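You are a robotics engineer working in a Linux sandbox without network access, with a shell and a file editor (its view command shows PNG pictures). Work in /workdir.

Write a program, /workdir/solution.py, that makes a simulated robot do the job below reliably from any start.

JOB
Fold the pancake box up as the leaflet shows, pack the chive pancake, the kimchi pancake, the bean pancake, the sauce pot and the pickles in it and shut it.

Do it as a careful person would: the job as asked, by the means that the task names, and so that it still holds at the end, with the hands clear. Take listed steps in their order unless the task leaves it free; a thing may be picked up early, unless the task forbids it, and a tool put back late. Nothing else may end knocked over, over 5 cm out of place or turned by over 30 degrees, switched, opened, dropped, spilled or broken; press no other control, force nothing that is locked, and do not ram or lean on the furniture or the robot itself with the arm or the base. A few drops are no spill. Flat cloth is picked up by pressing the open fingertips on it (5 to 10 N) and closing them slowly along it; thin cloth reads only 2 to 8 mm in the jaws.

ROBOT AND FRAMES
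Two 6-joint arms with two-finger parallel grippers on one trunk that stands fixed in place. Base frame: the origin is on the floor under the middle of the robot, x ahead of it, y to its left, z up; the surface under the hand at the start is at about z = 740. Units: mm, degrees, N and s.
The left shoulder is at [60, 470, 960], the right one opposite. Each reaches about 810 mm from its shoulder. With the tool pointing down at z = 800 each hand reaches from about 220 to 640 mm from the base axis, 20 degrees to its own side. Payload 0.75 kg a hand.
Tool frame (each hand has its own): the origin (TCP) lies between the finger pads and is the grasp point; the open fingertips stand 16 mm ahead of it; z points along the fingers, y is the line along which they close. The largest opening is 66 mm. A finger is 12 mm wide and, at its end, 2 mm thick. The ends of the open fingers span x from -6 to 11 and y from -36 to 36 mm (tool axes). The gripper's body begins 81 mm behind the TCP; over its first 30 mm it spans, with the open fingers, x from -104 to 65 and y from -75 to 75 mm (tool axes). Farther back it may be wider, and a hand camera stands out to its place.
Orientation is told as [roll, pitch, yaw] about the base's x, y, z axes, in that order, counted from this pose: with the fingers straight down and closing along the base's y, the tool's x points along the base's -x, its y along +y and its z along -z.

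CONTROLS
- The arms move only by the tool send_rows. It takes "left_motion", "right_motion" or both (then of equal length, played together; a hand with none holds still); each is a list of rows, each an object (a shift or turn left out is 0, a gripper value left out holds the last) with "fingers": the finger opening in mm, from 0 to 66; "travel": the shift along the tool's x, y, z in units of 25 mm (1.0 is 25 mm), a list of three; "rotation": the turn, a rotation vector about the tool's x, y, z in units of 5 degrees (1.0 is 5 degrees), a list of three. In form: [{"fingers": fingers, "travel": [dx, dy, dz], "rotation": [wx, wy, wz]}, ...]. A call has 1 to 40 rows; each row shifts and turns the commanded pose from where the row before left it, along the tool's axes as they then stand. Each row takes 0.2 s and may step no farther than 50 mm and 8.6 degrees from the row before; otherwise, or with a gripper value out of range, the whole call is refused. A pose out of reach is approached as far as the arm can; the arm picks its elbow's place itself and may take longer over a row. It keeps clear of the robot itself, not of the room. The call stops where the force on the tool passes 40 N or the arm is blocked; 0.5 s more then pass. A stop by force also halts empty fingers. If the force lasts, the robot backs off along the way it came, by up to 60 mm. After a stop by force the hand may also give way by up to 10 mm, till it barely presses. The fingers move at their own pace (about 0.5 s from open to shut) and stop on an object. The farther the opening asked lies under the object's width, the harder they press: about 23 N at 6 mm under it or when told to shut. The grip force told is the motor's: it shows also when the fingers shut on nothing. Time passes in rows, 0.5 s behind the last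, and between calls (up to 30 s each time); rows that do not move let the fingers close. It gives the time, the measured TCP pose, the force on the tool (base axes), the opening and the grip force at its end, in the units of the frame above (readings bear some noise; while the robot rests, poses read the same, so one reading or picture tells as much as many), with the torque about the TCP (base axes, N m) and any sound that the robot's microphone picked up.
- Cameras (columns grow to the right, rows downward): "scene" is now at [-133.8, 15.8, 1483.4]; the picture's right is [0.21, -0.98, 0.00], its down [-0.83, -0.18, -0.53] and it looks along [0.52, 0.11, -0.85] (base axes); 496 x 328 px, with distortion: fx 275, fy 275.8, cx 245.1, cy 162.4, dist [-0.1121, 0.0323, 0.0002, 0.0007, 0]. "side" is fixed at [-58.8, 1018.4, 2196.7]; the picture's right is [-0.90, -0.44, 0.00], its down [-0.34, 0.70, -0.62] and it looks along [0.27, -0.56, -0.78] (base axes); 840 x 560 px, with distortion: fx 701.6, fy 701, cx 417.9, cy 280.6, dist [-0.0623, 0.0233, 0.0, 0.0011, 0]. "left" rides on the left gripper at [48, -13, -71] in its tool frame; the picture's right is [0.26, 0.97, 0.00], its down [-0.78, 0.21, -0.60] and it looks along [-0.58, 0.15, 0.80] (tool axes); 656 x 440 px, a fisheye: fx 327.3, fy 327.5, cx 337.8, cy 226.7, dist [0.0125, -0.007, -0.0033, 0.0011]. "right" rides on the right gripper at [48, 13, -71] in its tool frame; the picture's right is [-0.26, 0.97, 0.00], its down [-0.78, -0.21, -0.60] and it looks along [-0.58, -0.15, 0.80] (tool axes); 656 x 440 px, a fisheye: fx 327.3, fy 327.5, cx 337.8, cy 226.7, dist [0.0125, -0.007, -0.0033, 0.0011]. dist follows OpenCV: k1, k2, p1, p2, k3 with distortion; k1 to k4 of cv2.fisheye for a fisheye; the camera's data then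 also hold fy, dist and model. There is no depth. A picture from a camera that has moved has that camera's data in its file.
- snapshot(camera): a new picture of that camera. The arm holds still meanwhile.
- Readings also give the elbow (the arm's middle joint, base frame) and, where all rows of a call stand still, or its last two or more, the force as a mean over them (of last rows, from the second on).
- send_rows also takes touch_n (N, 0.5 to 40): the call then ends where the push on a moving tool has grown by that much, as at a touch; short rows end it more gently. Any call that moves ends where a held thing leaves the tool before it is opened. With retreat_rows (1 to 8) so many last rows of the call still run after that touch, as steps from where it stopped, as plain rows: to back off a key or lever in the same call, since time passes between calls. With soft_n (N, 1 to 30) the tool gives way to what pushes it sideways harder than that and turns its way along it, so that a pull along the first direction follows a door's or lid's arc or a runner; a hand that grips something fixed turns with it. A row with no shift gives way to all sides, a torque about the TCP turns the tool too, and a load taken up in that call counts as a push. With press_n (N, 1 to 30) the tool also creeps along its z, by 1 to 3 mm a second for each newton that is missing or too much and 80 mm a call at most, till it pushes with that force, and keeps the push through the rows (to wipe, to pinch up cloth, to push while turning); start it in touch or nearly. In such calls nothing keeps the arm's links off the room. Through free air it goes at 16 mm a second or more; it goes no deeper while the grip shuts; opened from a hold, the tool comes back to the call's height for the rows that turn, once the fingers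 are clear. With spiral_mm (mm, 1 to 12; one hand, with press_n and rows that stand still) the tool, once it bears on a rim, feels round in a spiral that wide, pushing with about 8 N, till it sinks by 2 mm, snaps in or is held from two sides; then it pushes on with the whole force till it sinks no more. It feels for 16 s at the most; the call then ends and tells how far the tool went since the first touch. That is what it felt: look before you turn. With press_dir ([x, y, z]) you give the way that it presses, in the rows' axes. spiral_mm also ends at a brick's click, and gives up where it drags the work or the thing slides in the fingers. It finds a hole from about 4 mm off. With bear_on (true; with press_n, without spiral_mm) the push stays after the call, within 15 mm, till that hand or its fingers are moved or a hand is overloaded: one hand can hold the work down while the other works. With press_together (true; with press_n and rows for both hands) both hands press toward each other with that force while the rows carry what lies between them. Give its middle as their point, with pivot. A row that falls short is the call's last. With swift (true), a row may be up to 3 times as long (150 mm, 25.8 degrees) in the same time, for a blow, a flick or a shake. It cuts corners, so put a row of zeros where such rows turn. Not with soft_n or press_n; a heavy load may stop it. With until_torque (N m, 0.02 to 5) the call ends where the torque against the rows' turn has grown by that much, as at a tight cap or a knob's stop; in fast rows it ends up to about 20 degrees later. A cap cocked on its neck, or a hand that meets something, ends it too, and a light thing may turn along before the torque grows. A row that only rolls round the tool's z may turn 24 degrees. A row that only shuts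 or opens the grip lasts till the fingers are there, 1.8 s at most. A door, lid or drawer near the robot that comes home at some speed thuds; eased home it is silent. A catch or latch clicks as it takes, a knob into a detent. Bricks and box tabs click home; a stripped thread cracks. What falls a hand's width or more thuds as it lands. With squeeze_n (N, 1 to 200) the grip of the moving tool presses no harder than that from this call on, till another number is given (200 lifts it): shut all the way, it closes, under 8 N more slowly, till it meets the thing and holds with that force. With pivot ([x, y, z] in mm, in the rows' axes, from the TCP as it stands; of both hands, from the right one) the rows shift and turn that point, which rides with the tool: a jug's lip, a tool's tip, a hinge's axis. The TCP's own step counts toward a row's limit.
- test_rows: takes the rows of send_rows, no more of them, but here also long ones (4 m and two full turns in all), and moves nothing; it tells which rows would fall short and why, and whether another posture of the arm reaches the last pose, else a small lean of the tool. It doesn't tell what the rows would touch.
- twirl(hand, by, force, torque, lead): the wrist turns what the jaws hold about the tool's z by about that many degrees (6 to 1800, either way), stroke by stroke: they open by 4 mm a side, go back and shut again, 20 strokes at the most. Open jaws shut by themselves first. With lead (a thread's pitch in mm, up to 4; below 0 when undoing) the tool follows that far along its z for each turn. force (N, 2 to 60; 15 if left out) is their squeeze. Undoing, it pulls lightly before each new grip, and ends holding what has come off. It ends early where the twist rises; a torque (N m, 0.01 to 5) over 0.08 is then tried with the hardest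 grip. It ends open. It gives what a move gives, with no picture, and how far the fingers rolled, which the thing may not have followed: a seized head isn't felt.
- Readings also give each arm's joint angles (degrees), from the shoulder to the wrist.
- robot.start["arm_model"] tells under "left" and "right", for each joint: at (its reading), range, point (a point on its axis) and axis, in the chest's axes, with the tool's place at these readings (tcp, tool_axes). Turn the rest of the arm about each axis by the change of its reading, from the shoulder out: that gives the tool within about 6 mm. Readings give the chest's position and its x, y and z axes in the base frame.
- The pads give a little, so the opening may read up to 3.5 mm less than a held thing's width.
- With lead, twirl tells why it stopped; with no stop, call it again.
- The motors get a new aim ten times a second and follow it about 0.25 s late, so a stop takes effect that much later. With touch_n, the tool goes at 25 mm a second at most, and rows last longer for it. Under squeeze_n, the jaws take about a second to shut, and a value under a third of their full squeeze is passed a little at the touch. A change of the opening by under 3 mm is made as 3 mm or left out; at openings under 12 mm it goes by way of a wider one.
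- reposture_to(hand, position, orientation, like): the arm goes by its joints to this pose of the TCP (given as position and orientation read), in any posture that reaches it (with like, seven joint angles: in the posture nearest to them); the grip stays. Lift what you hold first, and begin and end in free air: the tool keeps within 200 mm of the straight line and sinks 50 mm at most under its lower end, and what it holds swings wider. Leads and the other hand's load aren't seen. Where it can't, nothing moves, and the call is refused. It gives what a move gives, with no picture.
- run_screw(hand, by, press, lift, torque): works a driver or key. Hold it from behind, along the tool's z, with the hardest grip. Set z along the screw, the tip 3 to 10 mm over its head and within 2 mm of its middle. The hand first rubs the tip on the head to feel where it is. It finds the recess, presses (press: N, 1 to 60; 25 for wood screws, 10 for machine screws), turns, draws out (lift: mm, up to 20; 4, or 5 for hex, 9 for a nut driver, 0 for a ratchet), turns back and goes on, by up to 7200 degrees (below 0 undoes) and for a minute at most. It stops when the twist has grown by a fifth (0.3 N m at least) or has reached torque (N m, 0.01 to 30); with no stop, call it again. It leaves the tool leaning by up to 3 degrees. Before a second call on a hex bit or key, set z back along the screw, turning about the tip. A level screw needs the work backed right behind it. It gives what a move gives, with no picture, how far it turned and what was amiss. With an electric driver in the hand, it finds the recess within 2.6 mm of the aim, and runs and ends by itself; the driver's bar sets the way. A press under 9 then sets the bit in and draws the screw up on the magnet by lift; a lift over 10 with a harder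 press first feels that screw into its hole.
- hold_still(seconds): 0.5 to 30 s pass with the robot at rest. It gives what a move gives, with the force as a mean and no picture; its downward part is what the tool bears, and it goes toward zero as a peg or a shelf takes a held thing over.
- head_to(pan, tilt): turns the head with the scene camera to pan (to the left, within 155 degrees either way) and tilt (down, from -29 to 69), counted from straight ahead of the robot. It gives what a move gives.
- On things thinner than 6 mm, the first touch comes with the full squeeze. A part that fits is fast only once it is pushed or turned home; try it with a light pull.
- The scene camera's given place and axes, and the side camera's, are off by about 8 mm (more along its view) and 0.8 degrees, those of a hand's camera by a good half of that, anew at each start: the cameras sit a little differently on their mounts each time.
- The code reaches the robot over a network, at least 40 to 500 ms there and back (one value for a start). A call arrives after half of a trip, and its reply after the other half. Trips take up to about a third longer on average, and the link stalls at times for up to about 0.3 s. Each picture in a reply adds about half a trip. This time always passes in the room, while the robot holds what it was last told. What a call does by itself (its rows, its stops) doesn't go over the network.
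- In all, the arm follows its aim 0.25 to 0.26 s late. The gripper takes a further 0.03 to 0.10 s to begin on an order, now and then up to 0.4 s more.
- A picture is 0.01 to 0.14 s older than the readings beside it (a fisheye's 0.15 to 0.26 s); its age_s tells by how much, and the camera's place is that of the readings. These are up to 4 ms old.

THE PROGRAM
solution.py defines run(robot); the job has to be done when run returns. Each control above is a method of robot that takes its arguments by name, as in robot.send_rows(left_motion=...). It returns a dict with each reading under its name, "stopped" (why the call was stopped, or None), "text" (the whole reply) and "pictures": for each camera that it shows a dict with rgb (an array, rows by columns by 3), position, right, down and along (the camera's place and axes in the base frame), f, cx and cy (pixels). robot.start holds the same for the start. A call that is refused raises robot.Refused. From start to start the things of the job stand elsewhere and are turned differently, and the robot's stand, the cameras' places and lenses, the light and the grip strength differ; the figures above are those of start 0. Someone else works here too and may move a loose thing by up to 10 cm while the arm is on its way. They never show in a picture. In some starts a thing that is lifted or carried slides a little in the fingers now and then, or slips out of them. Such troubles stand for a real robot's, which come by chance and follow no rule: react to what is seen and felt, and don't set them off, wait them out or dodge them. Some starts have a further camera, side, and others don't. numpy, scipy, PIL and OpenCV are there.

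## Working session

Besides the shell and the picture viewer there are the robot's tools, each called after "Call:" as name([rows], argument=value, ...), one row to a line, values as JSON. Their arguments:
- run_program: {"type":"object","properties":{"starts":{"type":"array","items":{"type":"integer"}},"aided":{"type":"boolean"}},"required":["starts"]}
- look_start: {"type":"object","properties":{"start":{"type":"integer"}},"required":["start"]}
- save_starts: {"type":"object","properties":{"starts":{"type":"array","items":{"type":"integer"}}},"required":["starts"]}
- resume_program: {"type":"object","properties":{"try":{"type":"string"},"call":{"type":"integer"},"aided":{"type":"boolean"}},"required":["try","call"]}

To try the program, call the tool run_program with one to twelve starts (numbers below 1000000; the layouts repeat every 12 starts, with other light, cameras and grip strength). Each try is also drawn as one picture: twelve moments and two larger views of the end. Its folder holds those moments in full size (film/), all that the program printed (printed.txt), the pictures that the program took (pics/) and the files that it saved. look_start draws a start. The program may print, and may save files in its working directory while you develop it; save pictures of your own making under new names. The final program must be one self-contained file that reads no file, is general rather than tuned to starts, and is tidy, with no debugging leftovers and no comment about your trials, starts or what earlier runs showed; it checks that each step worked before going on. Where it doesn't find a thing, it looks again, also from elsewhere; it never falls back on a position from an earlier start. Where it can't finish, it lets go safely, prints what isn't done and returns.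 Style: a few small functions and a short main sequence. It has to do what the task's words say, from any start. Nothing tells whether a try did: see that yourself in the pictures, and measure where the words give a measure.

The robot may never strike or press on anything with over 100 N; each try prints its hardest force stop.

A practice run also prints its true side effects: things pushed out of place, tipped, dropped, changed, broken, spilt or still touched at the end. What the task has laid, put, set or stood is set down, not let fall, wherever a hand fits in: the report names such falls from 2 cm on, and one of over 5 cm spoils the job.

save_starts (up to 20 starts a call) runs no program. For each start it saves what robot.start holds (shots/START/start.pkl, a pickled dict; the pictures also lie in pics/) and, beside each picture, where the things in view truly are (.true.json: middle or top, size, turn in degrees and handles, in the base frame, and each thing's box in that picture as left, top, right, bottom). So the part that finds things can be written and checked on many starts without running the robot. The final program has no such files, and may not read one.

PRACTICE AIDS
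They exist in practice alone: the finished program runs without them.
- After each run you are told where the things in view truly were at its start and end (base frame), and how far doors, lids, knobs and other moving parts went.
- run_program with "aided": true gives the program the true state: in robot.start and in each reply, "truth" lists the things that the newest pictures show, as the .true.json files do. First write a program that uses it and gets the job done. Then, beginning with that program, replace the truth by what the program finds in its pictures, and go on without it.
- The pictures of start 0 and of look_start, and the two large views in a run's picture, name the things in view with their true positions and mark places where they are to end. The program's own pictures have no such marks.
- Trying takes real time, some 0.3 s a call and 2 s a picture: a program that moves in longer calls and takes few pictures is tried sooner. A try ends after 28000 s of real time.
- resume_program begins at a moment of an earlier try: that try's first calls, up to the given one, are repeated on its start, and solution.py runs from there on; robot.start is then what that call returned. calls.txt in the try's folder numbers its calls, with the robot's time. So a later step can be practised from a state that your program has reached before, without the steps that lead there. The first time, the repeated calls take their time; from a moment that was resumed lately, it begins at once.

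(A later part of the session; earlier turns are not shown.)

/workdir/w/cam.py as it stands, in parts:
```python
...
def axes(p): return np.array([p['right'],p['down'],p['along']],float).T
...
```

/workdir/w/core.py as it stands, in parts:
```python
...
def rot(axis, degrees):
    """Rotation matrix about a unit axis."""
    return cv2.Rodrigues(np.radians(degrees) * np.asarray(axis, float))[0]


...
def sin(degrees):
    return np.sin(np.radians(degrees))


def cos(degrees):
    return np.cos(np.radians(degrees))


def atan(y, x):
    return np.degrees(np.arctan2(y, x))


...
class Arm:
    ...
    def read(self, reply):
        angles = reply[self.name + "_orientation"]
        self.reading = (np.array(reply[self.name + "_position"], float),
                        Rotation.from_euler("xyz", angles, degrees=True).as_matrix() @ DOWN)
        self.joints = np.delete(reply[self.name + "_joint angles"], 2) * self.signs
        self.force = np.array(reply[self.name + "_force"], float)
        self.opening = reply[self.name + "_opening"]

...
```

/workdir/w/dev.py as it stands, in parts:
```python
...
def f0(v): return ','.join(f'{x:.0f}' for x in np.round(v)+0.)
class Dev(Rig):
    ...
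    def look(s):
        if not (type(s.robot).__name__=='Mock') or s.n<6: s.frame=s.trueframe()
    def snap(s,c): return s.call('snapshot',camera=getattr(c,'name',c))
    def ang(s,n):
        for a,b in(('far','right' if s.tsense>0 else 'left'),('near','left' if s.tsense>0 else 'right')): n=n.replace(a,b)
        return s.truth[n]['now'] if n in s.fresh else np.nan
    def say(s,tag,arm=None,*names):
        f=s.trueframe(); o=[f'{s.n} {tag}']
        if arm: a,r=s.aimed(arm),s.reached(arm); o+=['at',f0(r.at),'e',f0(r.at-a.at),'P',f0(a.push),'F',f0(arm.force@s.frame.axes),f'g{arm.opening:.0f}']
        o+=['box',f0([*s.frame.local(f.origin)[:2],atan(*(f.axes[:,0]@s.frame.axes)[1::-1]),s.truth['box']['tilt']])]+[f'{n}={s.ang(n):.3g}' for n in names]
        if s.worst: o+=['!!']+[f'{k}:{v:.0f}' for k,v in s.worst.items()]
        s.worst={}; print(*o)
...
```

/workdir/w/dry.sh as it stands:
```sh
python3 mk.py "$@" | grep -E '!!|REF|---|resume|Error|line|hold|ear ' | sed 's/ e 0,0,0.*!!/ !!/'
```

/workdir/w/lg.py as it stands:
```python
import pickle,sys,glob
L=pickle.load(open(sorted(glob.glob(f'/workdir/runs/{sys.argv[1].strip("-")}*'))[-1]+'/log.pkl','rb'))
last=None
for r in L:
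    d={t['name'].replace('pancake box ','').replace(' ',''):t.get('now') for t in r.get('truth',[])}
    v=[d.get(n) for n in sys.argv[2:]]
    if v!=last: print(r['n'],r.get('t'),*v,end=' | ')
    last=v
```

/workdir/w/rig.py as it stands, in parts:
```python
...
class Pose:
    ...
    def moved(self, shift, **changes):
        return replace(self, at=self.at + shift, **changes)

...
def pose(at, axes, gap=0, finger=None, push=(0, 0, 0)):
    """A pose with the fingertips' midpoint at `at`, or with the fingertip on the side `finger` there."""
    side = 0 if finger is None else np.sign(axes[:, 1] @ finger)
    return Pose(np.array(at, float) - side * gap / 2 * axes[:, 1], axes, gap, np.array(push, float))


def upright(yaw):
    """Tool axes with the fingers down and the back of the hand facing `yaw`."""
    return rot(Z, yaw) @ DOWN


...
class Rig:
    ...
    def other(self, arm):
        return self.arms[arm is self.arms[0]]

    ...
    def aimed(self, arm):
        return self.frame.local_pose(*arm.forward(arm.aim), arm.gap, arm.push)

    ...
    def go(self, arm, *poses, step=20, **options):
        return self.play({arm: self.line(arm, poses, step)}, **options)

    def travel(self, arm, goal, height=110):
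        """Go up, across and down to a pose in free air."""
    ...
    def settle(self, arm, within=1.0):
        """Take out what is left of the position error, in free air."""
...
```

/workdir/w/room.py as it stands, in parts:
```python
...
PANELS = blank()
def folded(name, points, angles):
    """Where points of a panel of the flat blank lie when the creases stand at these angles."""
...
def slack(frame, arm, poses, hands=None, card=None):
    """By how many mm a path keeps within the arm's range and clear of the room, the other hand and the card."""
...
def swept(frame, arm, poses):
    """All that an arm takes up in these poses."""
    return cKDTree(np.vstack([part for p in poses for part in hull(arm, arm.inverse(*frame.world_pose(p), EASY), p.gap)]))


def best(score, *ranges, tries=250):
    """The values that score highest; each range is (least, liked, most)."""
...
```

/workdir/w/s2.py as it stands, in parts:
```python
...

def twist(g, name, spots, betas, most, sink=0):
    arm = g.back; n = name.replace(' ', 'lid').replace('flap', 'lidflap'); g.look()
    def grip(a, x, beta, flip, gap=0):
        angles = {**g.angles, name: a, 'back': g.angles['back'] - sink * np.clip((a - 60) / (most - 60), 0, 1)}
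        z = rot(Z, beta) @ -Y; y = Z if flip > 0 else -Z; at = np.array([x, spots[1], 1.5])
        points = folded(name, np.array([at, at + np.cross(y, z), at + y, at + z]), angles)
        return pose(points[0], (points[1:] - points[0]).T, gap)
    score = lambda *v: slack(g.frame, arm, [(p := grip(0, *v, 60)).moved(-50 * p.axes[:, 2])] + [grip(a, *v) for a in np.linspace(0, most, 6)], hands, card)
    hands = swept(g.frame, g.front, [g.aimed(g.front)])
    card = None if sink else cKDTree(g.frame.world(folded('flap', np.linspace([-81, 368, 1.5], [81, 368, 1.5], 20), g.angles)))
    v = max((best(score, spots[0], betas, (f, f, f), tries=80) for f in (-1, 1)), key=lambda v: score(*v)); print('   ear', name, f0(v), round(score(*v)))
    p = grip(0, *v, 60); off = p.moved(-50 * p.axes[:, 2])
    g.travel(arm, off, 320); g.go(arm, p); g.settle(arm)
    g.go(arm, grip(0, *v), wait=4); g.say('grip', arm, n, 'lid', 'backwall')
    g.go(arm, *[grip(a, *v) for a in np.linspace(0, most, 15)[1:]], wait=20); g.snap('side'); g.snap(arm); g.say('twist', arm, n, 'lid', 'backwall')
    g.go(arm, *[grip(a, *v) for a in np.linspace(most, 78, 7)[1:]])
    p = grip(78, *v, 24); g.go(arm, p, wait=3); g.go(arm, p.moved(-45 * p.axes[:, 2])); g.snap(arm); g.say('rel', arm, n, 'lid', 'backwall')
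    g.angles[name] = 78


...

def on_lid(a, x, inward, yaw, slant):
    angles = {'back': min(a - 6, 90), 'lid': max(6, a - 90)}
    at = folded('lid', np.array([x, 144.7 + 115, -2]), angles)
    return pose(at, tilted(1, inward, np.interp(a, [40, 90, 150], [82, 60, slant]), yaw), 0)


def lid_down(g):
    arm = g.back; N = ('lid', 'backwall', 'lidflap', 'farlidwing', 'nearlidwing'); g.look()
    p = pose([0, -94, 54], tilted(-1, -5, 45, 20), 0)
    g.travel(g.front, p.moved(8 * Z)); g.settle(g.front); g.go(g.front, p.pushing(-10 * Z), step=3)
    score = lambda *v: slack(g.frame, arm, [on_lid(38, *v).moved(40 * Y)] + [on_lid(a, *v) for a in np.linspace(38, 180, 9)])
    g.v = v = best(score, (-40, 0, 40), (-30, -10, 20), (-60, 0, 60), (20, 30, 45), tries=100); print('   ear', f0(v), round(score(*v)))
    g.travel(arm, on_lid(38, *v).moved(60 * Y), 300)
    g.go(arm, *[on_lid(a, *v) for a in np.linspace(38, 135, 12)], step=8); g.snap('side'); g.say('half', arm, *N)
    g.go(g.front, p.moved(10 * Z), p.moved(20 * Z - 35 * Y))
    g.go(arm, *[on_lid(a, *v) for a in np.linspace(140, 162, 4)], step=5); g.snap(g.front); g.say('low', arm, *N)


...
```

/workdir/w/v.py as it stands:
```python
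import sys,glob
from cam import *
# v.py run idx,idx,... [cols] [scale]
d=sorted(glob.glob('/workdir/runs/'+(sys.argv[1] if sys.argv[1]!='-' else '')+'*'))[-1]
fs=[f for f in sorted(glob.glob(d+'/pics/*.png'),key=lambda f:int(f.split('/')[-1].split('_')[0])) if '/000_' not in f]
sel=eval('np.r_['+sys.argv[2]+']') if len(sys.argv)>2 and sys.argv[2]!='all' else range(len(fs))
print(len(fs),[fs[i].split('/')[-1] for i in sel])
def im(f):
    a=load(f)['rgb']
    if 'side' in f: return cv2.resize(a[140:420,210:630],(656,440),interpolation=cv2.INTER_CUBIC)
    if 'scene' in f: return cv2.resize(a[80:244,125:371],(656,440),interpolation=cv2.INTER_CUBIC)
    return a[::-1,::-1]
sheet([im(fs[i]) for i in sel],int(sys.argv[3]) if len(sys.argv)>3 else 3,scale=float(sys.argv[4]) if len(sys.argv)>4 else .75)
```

View /workdir/w/a.png

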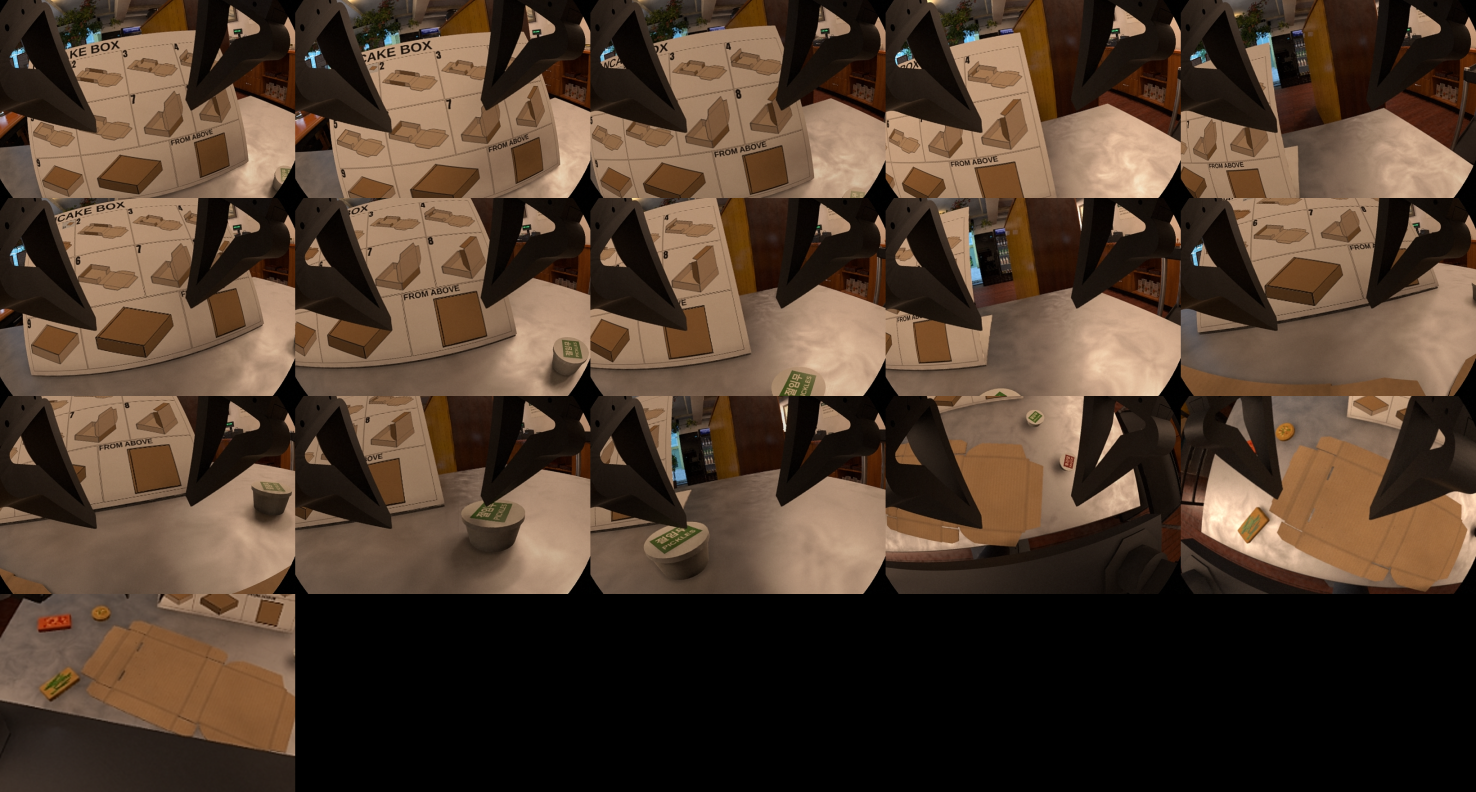

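```bash
cd /workdir/w
python3 - <<'E'
s=open('s2.py').read()
a=s.index('def twist('); b=s.index('def on_lid(')
new='''def see(g):
    for c in ('scene', g.back):
        g.snap(c)
        for k, n in (('back', 'backwall'), ('lid', 'lid')):
            if g.ang(n) == g.ang(n) and type(g.robot).__name__ != 'Mock': g.angles[k] = g.ang(n)
    print('   lid at', g.angles.get('back'), g.angles.get('lid'))


def jaws(g, name, along, beta, flip, roll, spot, gap, finger=False, sink=0):
    _, out, crease, _ = PANELS[name]; axis = np.cross(out, Z)
    y = rot(axis, roll) @ Z; z = rot(y, beta) @ rot(axis, roll) @ -out
    at = (crease + spot[0]) * out + along * abs(axis) + (1.5 + spot[1]) * Z - finger * gap / 2 * y
    points = folded('lid', np.array([at, at + flip * np.cross(y, z), at + flip * y, at + z]), {**g.angles, 'back': g.angles['back'] - sink})
    return pose(points[0], (points[1:] - points[0]).T, gap)


def backed(p, d):
    return p.moved(-d * p.axes[:, 2])


def choose(g, arm, path, *ranges):
    hands = swept(g.frame, g.other(arm), [g.aimed(g.other(arm))])
    score = lambda *v: slack(g.frame, arm, path(*v), hands)
    v = max((best(score, *ranges, (f, f, f), tries=60) for f in (-1, 1)), key=lambda v: score(*v)); print('   ear', f0(v), round(score(*v)))
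    return path(*v)


def twist(g, name, alongs, betas, most, sink=0):
    arm = g.back; n = name.replace(' ', 'lid').replace('flap', 'lidflap'); g.look(); see(g)
    def path(*v):
        def grip(a, gap=0):
            return jaws(g, name, *v, a, (25 - sink / 2) * np.array([cos(a), sin(a)]), gap, sink=sink * np.clip((a - 55) / (most - 55), 0, 1))
        return [backed(grip(0, 60), 50), grip(0, 60)] + [grip(a) for a in np.linspace(0, most, 8)] + [grip(a) for a in np.linspace(most, 62, 4)[1:]] + [grip(62, 24), backed(grip(62, 24), 45)]
    p = choose(g, arm, path, alongs, betas)
    g.travel(arm, p[0], 290); g.go(arm, p[1]); g.settle(arm)
    g.go(arm, p[2], wait=4); g.say('grip', arm, n, 'lid', 'backwall')
    if arm.opening < 1 and type(g.robot).__name__ != 'Mock': raise StopIteration
    g.go(arm, *p[3:10], wait=5); g.snap(arm); g.say('twist', arm, n, 'lid', 'backwall')
    g.go(arm, *p[10:14], wait=3); g.go(arm, p[14]); g.say('rel', arm, n, 'lid', 'backwall')


def squeeze(g, name, alongs, betas, most, shift=0):
    arm = g.back; n = name.replace(' ', 'lid').replace('flap', 'lidflap'); see(g)
    def path(*v):
        def grip(a, more=0):
            half = 90 - a / 2; roll = -min(half, 30)
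            spot = 29 * np.array([cos(a), sin(a)]) + 1.5 * np.array([sin(a), -cos(a)]) + shift * np.array([cos(roll), sin(roll)])
            return jaws(g, name, *v, roll, spot, 58 * sin(half) + 3 / cos(half) + more, True)
        first = grip(40); loose = grip(90, 10)
        return [backed(first, 45), first] + [grip(a) for a in np.linspace(50, most, 9)] + [grip(135), grip(110), loose, backed(loose, 45)]
    p = choose(g, arm, path, alongs, betas)
    g.travel(arm, p[0], 250); g.go(arm, p[1]); g.settle(arm); g.say('ready', arm, n, 'lid', 'backwall')
    g.go(arm, *p[2:7], step=4); g.snap(arm); g.say('half', arm, n, 'lid', 'backwall')
    g.go(arm, *p[7:11], replace(p[10], gap=p[10].gap - 5), step=3, wait=10); g.snap(arm); g.say('squeeze', arm, n, 'lid', 'backwall')
    g.go(arm, *p[11:14], step=4, wait=3); g.go(arm, p[14]); g.say('rel', arm, n, 'lid', 'backwall', 'lidflap')
    g.angles[name] = 96


def wings(g):
    for name, s in (('far wing', 1), ('near wing', -1)):
        twist(g, name, (290,) * 3, sorted(s * np.array([60, 80, 100])), 118)
        squeeze(g, name, (293,) * 3, sorted(s * np.array([60, 80, 100])), 168, 6)


def flap(g):
    twist(g, 'flap', (-60, -30, 0), (0, 20, 60), 115, 20)
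    squeeze(g, 'flap', (-30, 0, 30), (-20, 0, 40), 172)
    g.travel(g.back, pose([-50, 250, 260], upright(0), 66), 260); see(g); g.say('end', None, 'lidflap', 'lid', 'backwall', 'farlidwing', 'nearlidwing')


'''
open('s2.py','w').write(s[:a]+new+s[b:])
E
sh dry.sh s2.py dry=7 until=flap | tail -22
```

```text
109 rel at 0,-172,32 !! Bcard:8
111 up at 0,-75,90 !! Bcard:8
112 rel at 0,-150,61 !! Bcard:8
116 up at 0,-114,87 !! Bcard:8
117 over at 0,-83,28 !! Bcard:8
118 down at 0,-85,7 !! Bcard:8
119 shut at 0,-93,7 !! Bcard:8
121 press at 0,-93,4 !! Bcard:8
122 open at 0,-93,8 !! Bcard:8
   ear 0,25,60
   ear 21,18,41
149 arc at -85,59,30 !! hands:13
151 rel at -74,109,30 !! hands:19
   ear 290,80,-1 73
   ear 293,80,-1 78
   ear 290,-77,1 15
197 twist at -85,212,158 !! Bcard:10
   ear 293,-92,-1 16
   ear -35,7,-1 21
220 twist at -35,291,116 !! Bcard:2
222 rel at -40,244,221 !! Bcard:4
   ear 0,0,-1 48
```

```bash
cd /workdir/w && python3 mk.py s2.py resume=032:back_up until=flap
```

```text
resume 032_start7 call 193
```

Call:
resume_program(try="032_start7", call=193, aided=true)

```text
start 7: the program ran to its end; ended at 566 s after 38 calls; force stops 0; side effects: jeon box is still touched; jeon box left dust is still touched; picture: runs/034_start7/film.png
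truly, at the start (base frame, mm): pancake box middle [477.0, -37.0, 741.0], turned 20.0 degrees; chive pancake middle [349.0, 373.0, 748.0], turned -29.0 degrees; pancake box inside top [476.0, -35.0, 743.0], turned 20.0 degrees; kimchi pancake middle [580.0, 500.0, 748.0], turned -153.0 degrees; bean pancake middle [636.0, 223.0, 748.0], turned -170.0 degrees; sauce pot middle [712.0, -292.0, 752.0], turned 151.0 degrees; pickles middle [528.0, -303.0, 752.0], turned 162.0 degrees; pancake box lid flap middle [356.0, 289.0, 741.0], turned to 0.0 degrees (shut 90.0, open 0.0); pancake box lid middle [395.0, 185.0, 741.0], turned to 0.0 degrees (shut 90.0, open 0.0); pancake box right lid wing middle [502.0, 228.0, 741.0], turned to 0.0 degrees (shut 90.0, open 0.0); pancake box left lid wing middle [285.0, 148.0, 741.0], turned to 0.0 degrees (shut 90.0, open 0.0); pancake box back wall middle [435.0, 77.0, 741.0], turned to -0.0 degrees (shut 90.0, open 0.0); pancake box left side middle [359.0, -80.0, 741.0], turned to 0.0 degrees (shut 90.0, open 0.0); pancake box right back ear middle [553.0, 120.0, 741.0], turned to 0.0 degrees (shut 90.0, open 0.0); pancake box left back ear middle [317.0, 32.0, 741.0], turned to 0.0 degrees (shut 90.0, open 0.0); pancake box left front ear middle [401.0, -195.0, 741.0], turned to -0.0 degrees (shut 90.0, open 0.0)
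truly, at the end (base frame, mm): pancake box middle [467.0, -82.0, 741.0], turned 20.0 degrees; chive pancake middle [349.0, 373.0, 748.0], turned -29.0 degrees; pancake box inside top [467.0, -81.0, 743.0], turned 20.0 degrees; kimchi pancake middle [580.0, 500.0, 748.0], turned -153.0 degrees; bean pancake middle [636.0, 223.0, 748.0], turned -170.0 degrees; sauce pot middle [712.0, -292.0, 752.0], turned 151.0 degrees; pickles middle [528.0, -303.0, 752.0], turned 162.0 degrees; pancake box inner wall middle [498.0, -167.0, 767.0], turned to 94.8 degrees (shut 90.0, open 0.0); pancake box front wall middle [501.0, -173.0, 766.0], turned to 89.4 degrees (shut 90.0, open 0.0); pancake box wall top middle [500.0, -170.0, 790.0], turned to 84.3 degrees (shut 90.0, open 0.0); pancake box left lid wing middle [289.0, 65.0, 826.0], turned to 3.1 degrees (shut 90.0, open 0.0); pancake box left front ear middle [432.0, -195.0, 766.0], turned to 89.6 degrees (shut 90.0, open 0.0); pancake box right front ear middle [568.0, -145.0, 766.0], turned to 89.6 degrees (shut 90.0, open 0.0); pancake box left side middle [372.0, -118.0, 766.0], turned to 88.9 degrees (shut 90.0, open 0.0); pancake box right side middle [562.0, -47.0, 766.0], turned to 90.0 degrees (shut 90.0, open 0.0); pancake box lid flap middle [374.0, 168.0, 911.0], turned to 1.3 degrees (shut 90.0, open 0.0)
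truly, parts that move: pancake box lid flap turns from 90 (shut) to 0 (open) degrees: 0 at the start, -8 to 1.3 on the way, 1.3 at the end; pancake box lid turns from 90 (shut) to 0 (open) degrees: 0 at the start, 0 to 6.4 on the way, 3.6 at the end; pancake box right lid wing turns from 90 (shut) to 0 (open) degrees: 0 at the start, 0 to 115.5 on the way, 61.1 at the end; pancake box left lid wing turns from 90 (shut) to 0 (open) degrees: 0 at the start, 0 to 3.1 on the way, 3.1 at the end; pancake box back wall turns from 90 (shut) to 0 (open) degrees: -0 at the start, -0 to 35.1 on the way, 34.9 at the end; pancake box left side turns from 90 (shut) to 0 (open) degrees: 0 at the start, 0 to 88.9 on the way, 88.9 at the end; pancake box right back ear turns from 90 (shut) to 0 (open) degrees: 0 at the start, 0 to 94.6 on the way, 94.6 at the end; pancake box left back ear turns from 90 (shut) to 0 (open) degrees: 0 at the start, 0 to 95.6 on the way, 95.5 at the end
   lid at 47 None
   ear 290,80,-1 68
203 grip at 122,226,144 e 0,-2,1 P 0,0,0 F -3,4,2 g2 box 0,0,0,0 farlidwing=0.4 lid=6.4 backwall=nan
205 twist at 89,212,157 e 4,0,-1 P 0,0,0 F 7,-7,-2 g2 box 0,0,0,0 farlidwing=116 lid=4.5 backwall=nan
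207 rel at 111,234,197 e -2,-4,1 P 0,0,0 F 6,-5,-2 g24 box -1,0,0,0 farlidwing=61.1 lid=nan backwall=nan
   lid at 47 None
   ear 293,80,-1 77
216 ready at 108,239,137 e -1,-1,1 P 0,0,0 F -2,1,2 g63 box -1,0,0,0 farlidwing=61.1 lid=5.8 backwall=nan
218 half at 90,229,150 e 5,5,-1 P 0,0,0 F 9,-3,-4 g47 box -2,2,2,0 farlidwing=64.9 lid=nan backwall=nan
220 squeeze at 77,230,149 e 2,1,3 P 0,0,0 F 4,1,-3 g41 box -3,2,3,0 farlidwing=93 lid=nan backwall=nan
222 rel at 95,260,177 e -2,-2,1 P 0,0,0 F 7,-5,-2 g56 box -3,2,3,0 farlidwing=61.1 lid=nan backwall=nan lidflap=1.3
   lid at 47 None
   ear 290,-76,1 15
231 grip at -121,227,144 e 1,-2,1 P 0,0,0 F -3,7,4 g0 box 5,-12,0,0 nearlidwing=3.1 lid=nan backwall=nan
ABORT
```

```bash
cd /workdir/w && python3 v.py 034 all 4 0.6; python3 lg.py 034 lid lidflap backwall rightlidwing leftlidwing
```

```text
10 ['241_scene.png', '242_scene.png', '243_left.png', '253_left.png', '256_scene.png', '257_left.png', '266_left.png', '268_left.png', '271_scene.png', '272_left.png']
0 494.7 None 1.2 None None None | 197 501.1 None None 35.1 None None | 198 503.1 None 1.2 None 0.0 None | 203 509.5 6.4 1.2 None 0.4 None | 204 515.3 4.5 -8.0 None 115.5 None | 206 519.5 5.6 -1.4 None 61.7 None | 207 520.9 None -1.4 None 61.1 None | 210 523.5 None -1.4 34.9 None None | 212 528.7 None -1.4 None 61.1 None | 213 530.1 5.8 -1.4 None 61.1 None | 217 536.1 3.6 1.3 None 64.9 None | 218 None None 1.3 None 64.9 None | 219 541.6 None 1.3 None 93.0 None | 221 545.0 None 1.3 None 61.1 None | 225 549.7 None None None None None | 227 560.2 None None None None 0.0 | 228 561.6 None 1.3 None None 0.1 | 229 562.6 None 1.3 None None 0.2 | 230 563.6 None 1.3 None None 0.7 | 231 565.6 None 1.3 None None 3.1 | 
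```

View /workdir/w/a.png

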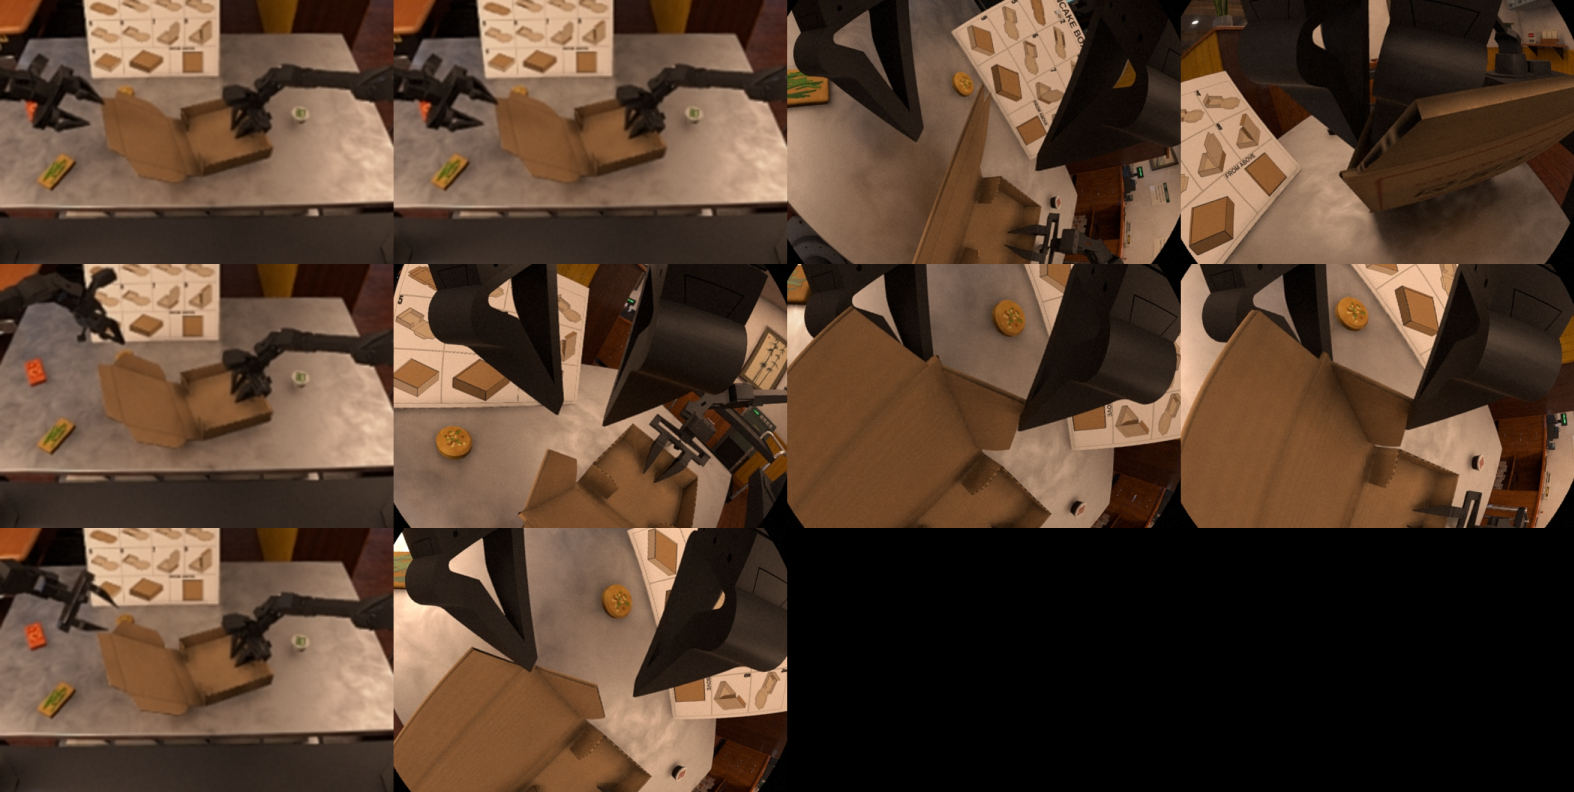

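```bash
cd /workdir/w
python3 - <<'E'
s=open('s2.py').read()
a=s.index('def see('); b=s.index('def jaws(')
s=s[:a]+'''def see(g):
    if type(g.robot).__name__ != 'Mock':
        g.angles.update(back=min(g.truth['backwall']['now'], 35), lid=min(g.truth['lid']['now'], 7))
    else: g.angles.update(back=35, lid=7)
    print('   lid at', g.angles.get('back'), g.angles.get('lid'))


'''+s[b:]
a=s.index('def squeeze('); b=s.index('def on_lid(')
new='''def squeeze(g, name, s, most=156, inboard=23):
    arm = g.back; n = name.replace(' ', 'lid'); g.look(); see(g)
    def path(flip):
        def grip(a, more):
            tip, edge = np.array([-inboard, -1.5]), 40 * np.array([cos(a), sin(a)])
            roll = atan(*(edge - tip)); across = np.array([cos(roll), -sin(roll)])
            return jaws(g, name, 293, s * (90 - .37 * roll), flip, -roll, (tip + edge) / 2 + across * np.clip(roll / 8, -3, 3), np.linalg.norm(edge - tip) + more)
        first = replace(grip(73, 0), gap=66); loose = replace(grip(92, 0), gap=66)
        return [backed(first, 85), first] + [grip(a, np.interp(a, [73, 150], [-2, -5])) for a in np.linspace(73, most, 9)] + [grip(135, -2), grip(112, -1), grip(92, 2), loose, backed(loose, 85)]
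    p = choose(g, arm, path)
    g.travel(arm, p[0], 250); g.go(arm, p[1]); g.settle(arm); g.snap(arm); g.say('ready', arm, n, 'lid', 'backwall')
    g.go(arm, p[2], wait=3); g.say('touch', arm, n, 'lid', 'backwall')
    g.go(arm, *p[3:7], step=4); g.snap(arm); g.say('half', arm, n, 'lid', 'backwall')
    g.go(arm, *p[7:11], step=4, wait=10); g.snap(arm); g.say('squeeze', arm, n, 'lid', 'backwall')
    g.go(arm, *p[11:15], step=4, wait=3); g.go(arm, p[15]); g.say('rel', arm, n, 'lid', 'backwall', 'lidflap')
    g.angles[name] = 92


def wings(g):
    for name, s in (('far wing', 1), ('near wing', -1)):
        twist(g, name, (292,) * 3, (s * 68,) * 3, 130)
        if s > 0: squeeze(g, name, s)


def flap(g):
    twist(g, 'flap', (-60, -30, 0), (0, 20, 60), 115, 20)
    g.travel(g.back, pose([-50, 250, 260], upright(0), 66), 260); see(g); g.say('end', None, 'lidflap', 'lid', 'backwall', 'farlidwing', 'nearlidwing')


'''
s=s[:a]+new+s[b:]
s=s.replace("(25 - sink / 2)","(27 - sink / 2)").replace("np.linspace(most, 62, 4)[1:]] + [grip(62, 24), backed(grip(62, 24), 45)]","np.linspace(most, most - 56, 4)[1:]] + [grip(most - 56, 24), backed(grip(most - 56, 24), 45)]")
open('s2.py','w').write(s)
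E
sh dry.sh s2.py dry=7 | tail -16; python3 mk.py s2.py resume=032:back_up
```

```text
149 arc at -85,59,30 !! hands:13
151 rel at -74,109,30 !! hands:19
   ear 292,68,-1 40
172 twist at 80,232,143 !! Bcard:5
174 rel at 109,248,187 !! Bcard:9
   ear -1 26
184 squeeze at 65,242,133 !! Bcard:2
186 rel at 101,301,192 !! Bcard:2
   ear 292,-68,1 -15
191 grip at -124,245,128 !! Bplat:27
193 twist at -80,232,143 !! Bplat:32 Bcard:5
195 rel at -109,248,187 !! Bcard:9
   ear -31,5,-1 17
   ear -28,15,60,45 10
217 half at -28,18,133 !! Bsing:2 Bcard:1
237 end at -20,-200,130 !! Bsing:0
resume 032_start7 call 193
```

Call:
resume_program(try="032_start7", call=193, aided=true)

```text
start 7: the program ran to its end; ended at 697 s after 87 calls; force stops 0; side effects: none; picture: runs/035_start7/film.png
truly, at the start (base frame, mm): pancake box middle [477.0, -37.0, 741.0], turned 20.0 degrees; chive pancake middle [349.0, 373.0, 748.0], turned -29.0 degrees; pancake box inside top [476.0, -35.0, 743.0], turned 20.0 degrees; kimchi pancake middle [580.0, 500.0, 748.0], turned -153.0 degrees; bean pancake middle [636.0, 223.0, 748.0], turned -170.0 degrees; sauce pot middle [712.0, -292.0, 752.0], turned 151.0 degrees; pickles middle [528.0, -303.0, 752.0], turned 162.0 degrees; pancake box lid flap middle [356.0, 289.0, 741.0], turned to 0.0 degrees (shut 90.0, open 0.0); pancake box lid middle [395.0, 185.0, 741.0], turned to 0.0 degrees (shut 90.0, open 0.0); pancake box right lid wing middle [502.0, 228.0, 741.0], turned to 0.0 degrees (shut 90.0, open 0.0); pancake box left lid wing middle [285.0, 148.0, 741.0], turned to 0.0 degrees (shut 90.0, open 0.0); pancake box back wall middle [435.0, 77.0, 741.0], turned to -0.0 degrees (shut 90.0, open 0.0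); pancake box left side middle [359.0, -80.0, 741.0], turned to 0.0 degrees (shut 90.0, open 0.0); pancake box right back ear middle [553.0, 120.0, 741.0], turned to 0.0 degrees (shut 90.0, open 0.0); pancake box left back ear middle [317.0, 32.0, 741.0], turned to 0.0 degrees (shut 90.0, open 0.0); pancake box left front ear middle [401.0, -195.0, 741.0], turned to -0.0 degrees (shut 90.0, open 0.0)
truly, at the end (base frame, mm): pancake box middle [470.0, -75.0, 741.0], turned 13.0 degrees; chive pancake middle [349.0, 373.0, 748.0], turned -29.0 degrees; pancake box inside top [470.0, -73.0, 743.0], turned 13.0 degrees; kimchi pancake middle [580.0, 500.0, 748.0], turned -153.0 degrees; bean pancake middle [636.0, 223.0, 748.0], turned -170.0 degrees; sauce pot middle [712.0, -292.0, 752.0], turned 151.0 degrees; pickles middle [528.0, -303.0, 752.0], turned 162.0 degrees; pancake box lid middle [419.0, 147.0, 789.0], turned to 6.8 degrees (shut 90.0, open 0.0); pancake box lid flap middle [399.0, 230.0, 843.0], turned to 65.4 degrees (shut 90.0, open 0.0); pancake box left lid wing middle [318.0, 120.0, 806.0], turned to 67.6 degrees (shut 90.0, open 0.0); pancake box right lid wing middle [515.0, 165.0, 807.0], turned to 87.5 degrees (shut 90.0, open 0.0); pancake box wall top middle [491.0, -166.0, 790.0], turned to 85.0 degrees (shut 90.0, open 0.0); pancake box back wall middle [443.0, 42.0, 748.0], turned to 15.3 degrees (shut 90.0, open 0.0); pancake box front wall middle [492.0, -169.0, 766.0], turned to 89.4 degrees (shut 90.0, open 0.0); pancake box left back ear middle [377.0, -4.0, 766.0], turned to 95.4 degrees (shut 90.0, open 0.0); pancake box inner wall middle [491.0, -163.0, 767.0], turned to 94.2 degrees (shut 90.0, open 0.0)
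truly, parts that move: pancake box lid flap turns from 90 (shut) to 0 (open) degrees: 0 at the start, -2.9 to 116.6 on the way, 65.4 at the end; pancake box lid turns from 90 (shut) to 0 (open) degrees: 0 at the start, 0 to 9.2 on the way, 6.8 at the end; pancake box right lid wing turns from 90 (shut) to 0 (open) degrees: 0 at the start, 0 to 161.5 on the way, 87.5 at the end; pancake box left lid wing turns from 90 (shut) to 0 (open) degrees: 0 at the start, 0 to 127.2 on the way, 67.6 at the end; pancake box back wall turns from 90 (shut) to 0 (open) degrees: -0 at the start, -0 to 35.1 on the way, 15.3 at the end; pancake box left side turns from 90 (shut) to 0 (open) degrees: 0 at the start, 0 to 89 on the way, 89 at the end; pancake box right back ear turns from 90 (shut) to 0 (open) degrees: 0 at the start, 0 to 94.6 on the way, 94.4 at the end; pancake box left back ear turns from 90 (shut) to 0 (open) degrees: 0 at the start, 0 to 95.6 on the way, 95.4 at the end
=nan
214 touch at 93,239,138 e -1,0,1 P 0,0,0 F -2,2,0 g54 box 0,0,0,0 farlidwing=72.7 lid=nan backwall=nan
216 half at 78,240,138 e 0,1,1 P 0,0,0 F 7,-4,-4 g37 box 0,0,0,0 farlidwing=117 lid=nan backwall=nan
  STOP 217 stopped in row 9 (left hand): the held thing left the tool; the commanded pose is now the 
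219 squeeze at 67,248,127 e 3,1,-2 P 0,0,0 F 0,1,3 g20 box 0,1,0,0 farlidwing=162 lid=5.4 backwall=nan
221 rel at 100,306,185 e -1,-2,-1 P 0,0,0 F 6,-3,-3 g66 box 1,0,-2,0 farlidwing=nan lid=nan backwall=33.2 lidflap=-1.4
   lid at 33.2 6.4
   ear 292,-68,1 -16
230 grip at -121,252,123 e 3,2,1 P 0,0,0 F 1,-3,0 g2 box 1,1,0,0 nearlidwing=0 lid=nan backwall=nan
232 twist at -78,239,140 e 2,2,2 P 0,0,0 F -4,4,2 g2 box 6,4,1,0 nearlidwing=127 lid=9.2 backwall=nan
234 rel at -110,258,181 e -1,3,1 P 0,0,0 F 3,-5,-2 g24 box 7,3,1,0 nearlidwing=67.7 lid=nan backwall=nan
234 == wings box 7,3,1,0
   lid at 33.2 7
   ear -34,9,-1 22
240 grip at -35,288,157 e -1,-1,0 P 0,0,0 F -1,2,1 g2 box -1,-1,0,0 lidflap=0.5 lid=7.5 backwall=nan
242 twist at -34,303,88 e 0,-1,0 P 0,0,0 F -3,8,2 g2 box -2,2,0,0 lidflap=115 lid=6.7 backwall=nan
244 rel at -42,270,202 e -1,-2,-1 P 0,0,0 F 0,0,-4 g24 box -2,-1,0,0 lidflap=60.4 lid=nan backwall=nan
   lid at 25.8 7
246 end box -2,-1,0,0 lidflap=60.4 lid=nan backwall=25.8 farlidwing=nan nearlidwing=nan
246 == flap box -2,-1,0,0
   ear -30,15,60,45 10
260 half at -27,17,139 e 3,0,6 P 0,0,0 F -4,7,1 g0 box 6,-5,-2,0 lid=nan backwall=15.4 lidflap=nan farlidwing=nan nearlidwing=67.6
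263 low at -26,-14,95 e 4,-2,7 P 0,0,0 F -5,9,1 g0 box 5,-5,-3,0 lid=6.9 backwall=15.4 lidflap=nan farlidwing=nan nearlidwing=nan
263 == lid_down box 5,-5,-3,0
266 push at -2,-69,82 e -2,15,6 P 0,3,0 F -7,0,3 g0 box 0,0,0,0 lid=6.9 backwall=15.4 lidflap=nan farlidwing=nan nearlidwing=nan
267 in at -2,-68,65 e -2,16,7 P 0,3,0 F -6,-1,3 g0 box 0,0,0,0 lid=6.9 backwall=15.4 lidflap=nan farlidwing=nan nearlidwing=nan
269 away at -1,-108,74 e -1,7,4 P 0,0,0 F 8,0,-5 g0 box 0,0,0,0 lid=6.9 backwall=15.4 lidflap=nan farlidwing=nan nearlidwing=nan
270 press at -4,-73,50 e -4,5,-2 P 0,0,-5 F -2,0,2 g0 box 0,0,0,0 lid=6.9 backwall=15.4 lidflap=nan farlidwing=nan nearlidwing=nan
271 press at -6,-74,46 e -6,4,-6 P 0,0,-15 F 0,1,11 g0 box 0,0,0,0 lid=6.9 backwall=15.4 lidflap=nan farlidwing=nan nearlidwing=nan
280 end at -14,-195,154 e 6,5,24 P 0,0,0 F 2,2,-4 g66 box -2,-1,0,0 lid=6.8 backwall=15.3 lidflap=65.4 farlidwing=87.5 nearlidwing=67.6
280 == tuck box -2,-1,0,0
```

```bash
cd /workdir/w && python3 v.py 035 all 4 0.55; python3 lg.py 035 rightlidwing | cut -c1-900; echo; python3 lg.py 035 leftlidwing | cut -c1-600; echo; python3 lg.py 035 lidflap | cut -c1-900; head -12 ../runs/035*/printed.txt
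```

```text
14 ['241_scene.png', '251_left.png', '262_left.png', '265_left.png', '268_left.png', '283_left.png', '293_left.png', '313_side.png', '316_right.png', '319_side.png', '322_right.png', '332_right.png', '333_side.png', '334_left.png']
0 494.7 None | 196 503.8 0.0 | 201 510.3 0.2 | 202 517.5 129.3 | 204 521.6 68.7 | 206 525.7 None | 209 533.8 68.7 | 214 538.5 72.7 | 215 542.1 117.3 | 217 545.0 153.9 | 218 548.6 161.5 | 220 554.0 87.5 | 221 555.8 None | 257 644.2 87.5 | 258 652.8 None | 276 692.2 87.5 | 

0 494.7 None | 225 570.7 0.0 | 231 584.1 127.2 | 233 588.3 67.7 | 235 592.8 None | 239 601.9 67.7 | 245 615.5 None | 247 620.3 67.7 | 254 631.1 None | 257 644.2 67.7 | 258 652.8 67.6 | 262 660.4 None | 276 692.2 67.6 | 

0 494.7 1.2 | 195 501.6 None | 197 505.2 1.2 | 218 548.6 -2.9 | 220 554.0 -1.4 | 225 570.7 None | 226 572.1 -1.4 | 235 592.8 None | 237 599.4 -1.4 | 240 603.7 0.5 | 241 608.9 114.6 | 243 612.5 61.0 | 244 613.9 60.4 | 257 644.2 116.6 | 258 652.8 None | 276 692.2 65.4 | 
   lid at 35 7
   ear 292,68,-1 35
201 grip at 126,243,129 e 2,-2,1 P 0,0,0 F 7,-3,0 g2 box 0,0,0,0 farlidwing=0.2 lid=nan backwall=nan
203 twist at 81,228,145 e 2,-3,2 P 0,0,0 F 6,-8,-2 g2 box 0,0,0,0 farlidwing=129 lid=6 backwall=nan
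205 rel at 109,244,190 e -1,-4,3 P 0,0,0 F 0,0,-5 g24 box 0,0,0,0 farlidwing=68.7 lid=nan backwall=nan
   lid at 35 4.8
   ear -1 32
213 ready at 93,238,138 e 0,-1,1 P 0,0,0 F -1,1,0 g66 box 0,0,0,0 farlidwing=68.7 lid=nan backwall=nan
214 touch at 93,239,138 e -1,0,1 P 0,0,0 F -2,2,0 g54 box 0,0,0,0 farlidwing=72.7 lid=nan backwall=nan
216 half at 78,240,138 e 0,1,1 P 0,0,0 F 7,-4,-4 g37 box 0,0,0,0 farlidwing=117 lid=nan backwall=nan
  STOP 217 stopped in row 9 (left hand): the held thing left the tool; the commanded pose is now the 
219 squeeze at 67,248,127 e 3,1,-2 P 0,0,0 F 0,1,3 g20 box 0,1,0,0 farlidwing=162 lid=5.4 backwall=nan
```

View /workdir/w/a.png

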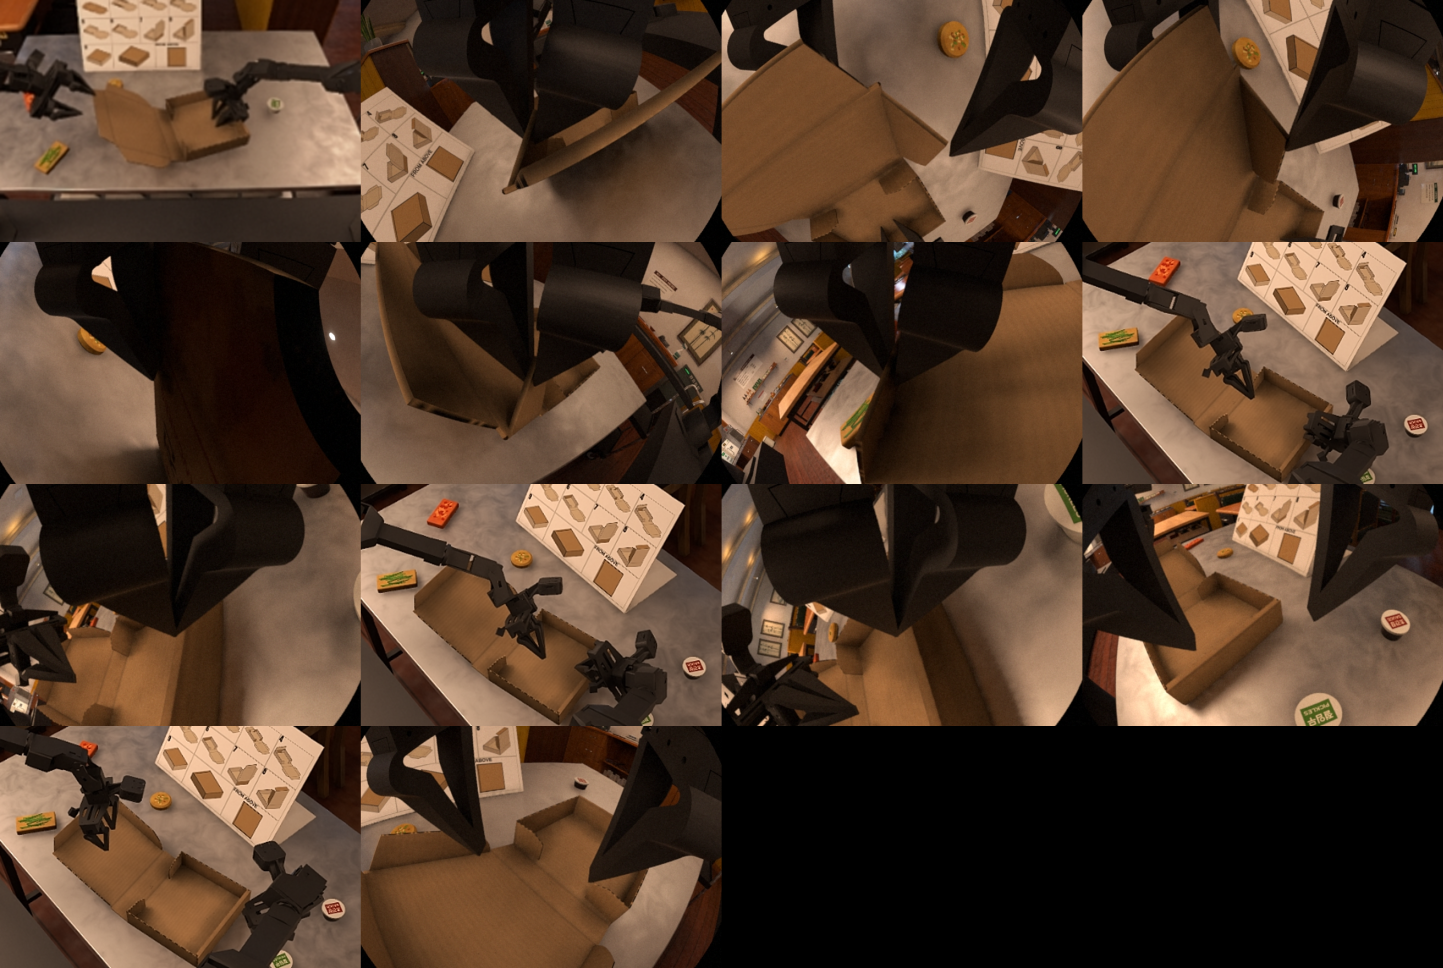

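```bash
cd /workdir/w
python3 - <<'E'
s=open('s2.py').read()
s=s.replace("[on_lid(38, *v).moved(40 * Y)] + [on_lid(a, *v) for a in np.linspace(38, 180, 9)]","[on_lid(25, *v).moved(90 * Y)] + [on_lid(a, *v) for a in np.linspace(25, 180, 9)]")
s=s.replace("g.travel(arm, on_lid(38, *v).moved(60 * Y), 300)","g.travel(arm, on_lid(25, *v).moved(90 * Y), 270)")
s=s.replace("g.go(arm, *[on_lid(a, *v) for a in np.linspace(38, 135, 12)], step=8); g.snap('side'); g.say('half', arm, *N)","g.go(arm, *[on_lid(a, *v) for a in np.linspace(25, 120, 12)], step=8); g.snap('side'); g.say('half', arm, *N)\n    for a in (130, 140): g.go(arm, on_lid(a, *v), step=5); g.snap('scene'); g.say(f'at{a}', arm, *N)")
s=s.replace("np.linspace(140, 162, 4)], step=5); g.snap(g.front)","np.linspace(145, 163, 4)], step=5); g.snap('scene')")
s=s.replace("np.interp(a, [40, 90, 150], [82, 60, slant])","np.interp(a, [25, 90, 150], [85, 60, slant])")
open('s2.py','w').write(s)
E
sh dry.sh s2.py dry=7 | tail -4; python3 mk.py s2.py resume=035:flap
```

```text
   ear 1,-30,60,28 -25
217 half at 1,42,151 !! Bsing:2 Bplat:31 Btable:7 Bcard:1
231 press at 0,-78,52 !! hands:22
241 end at -20,-200,130 !! hands:17 Bsing:1
resume 035_start7 call 246
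```

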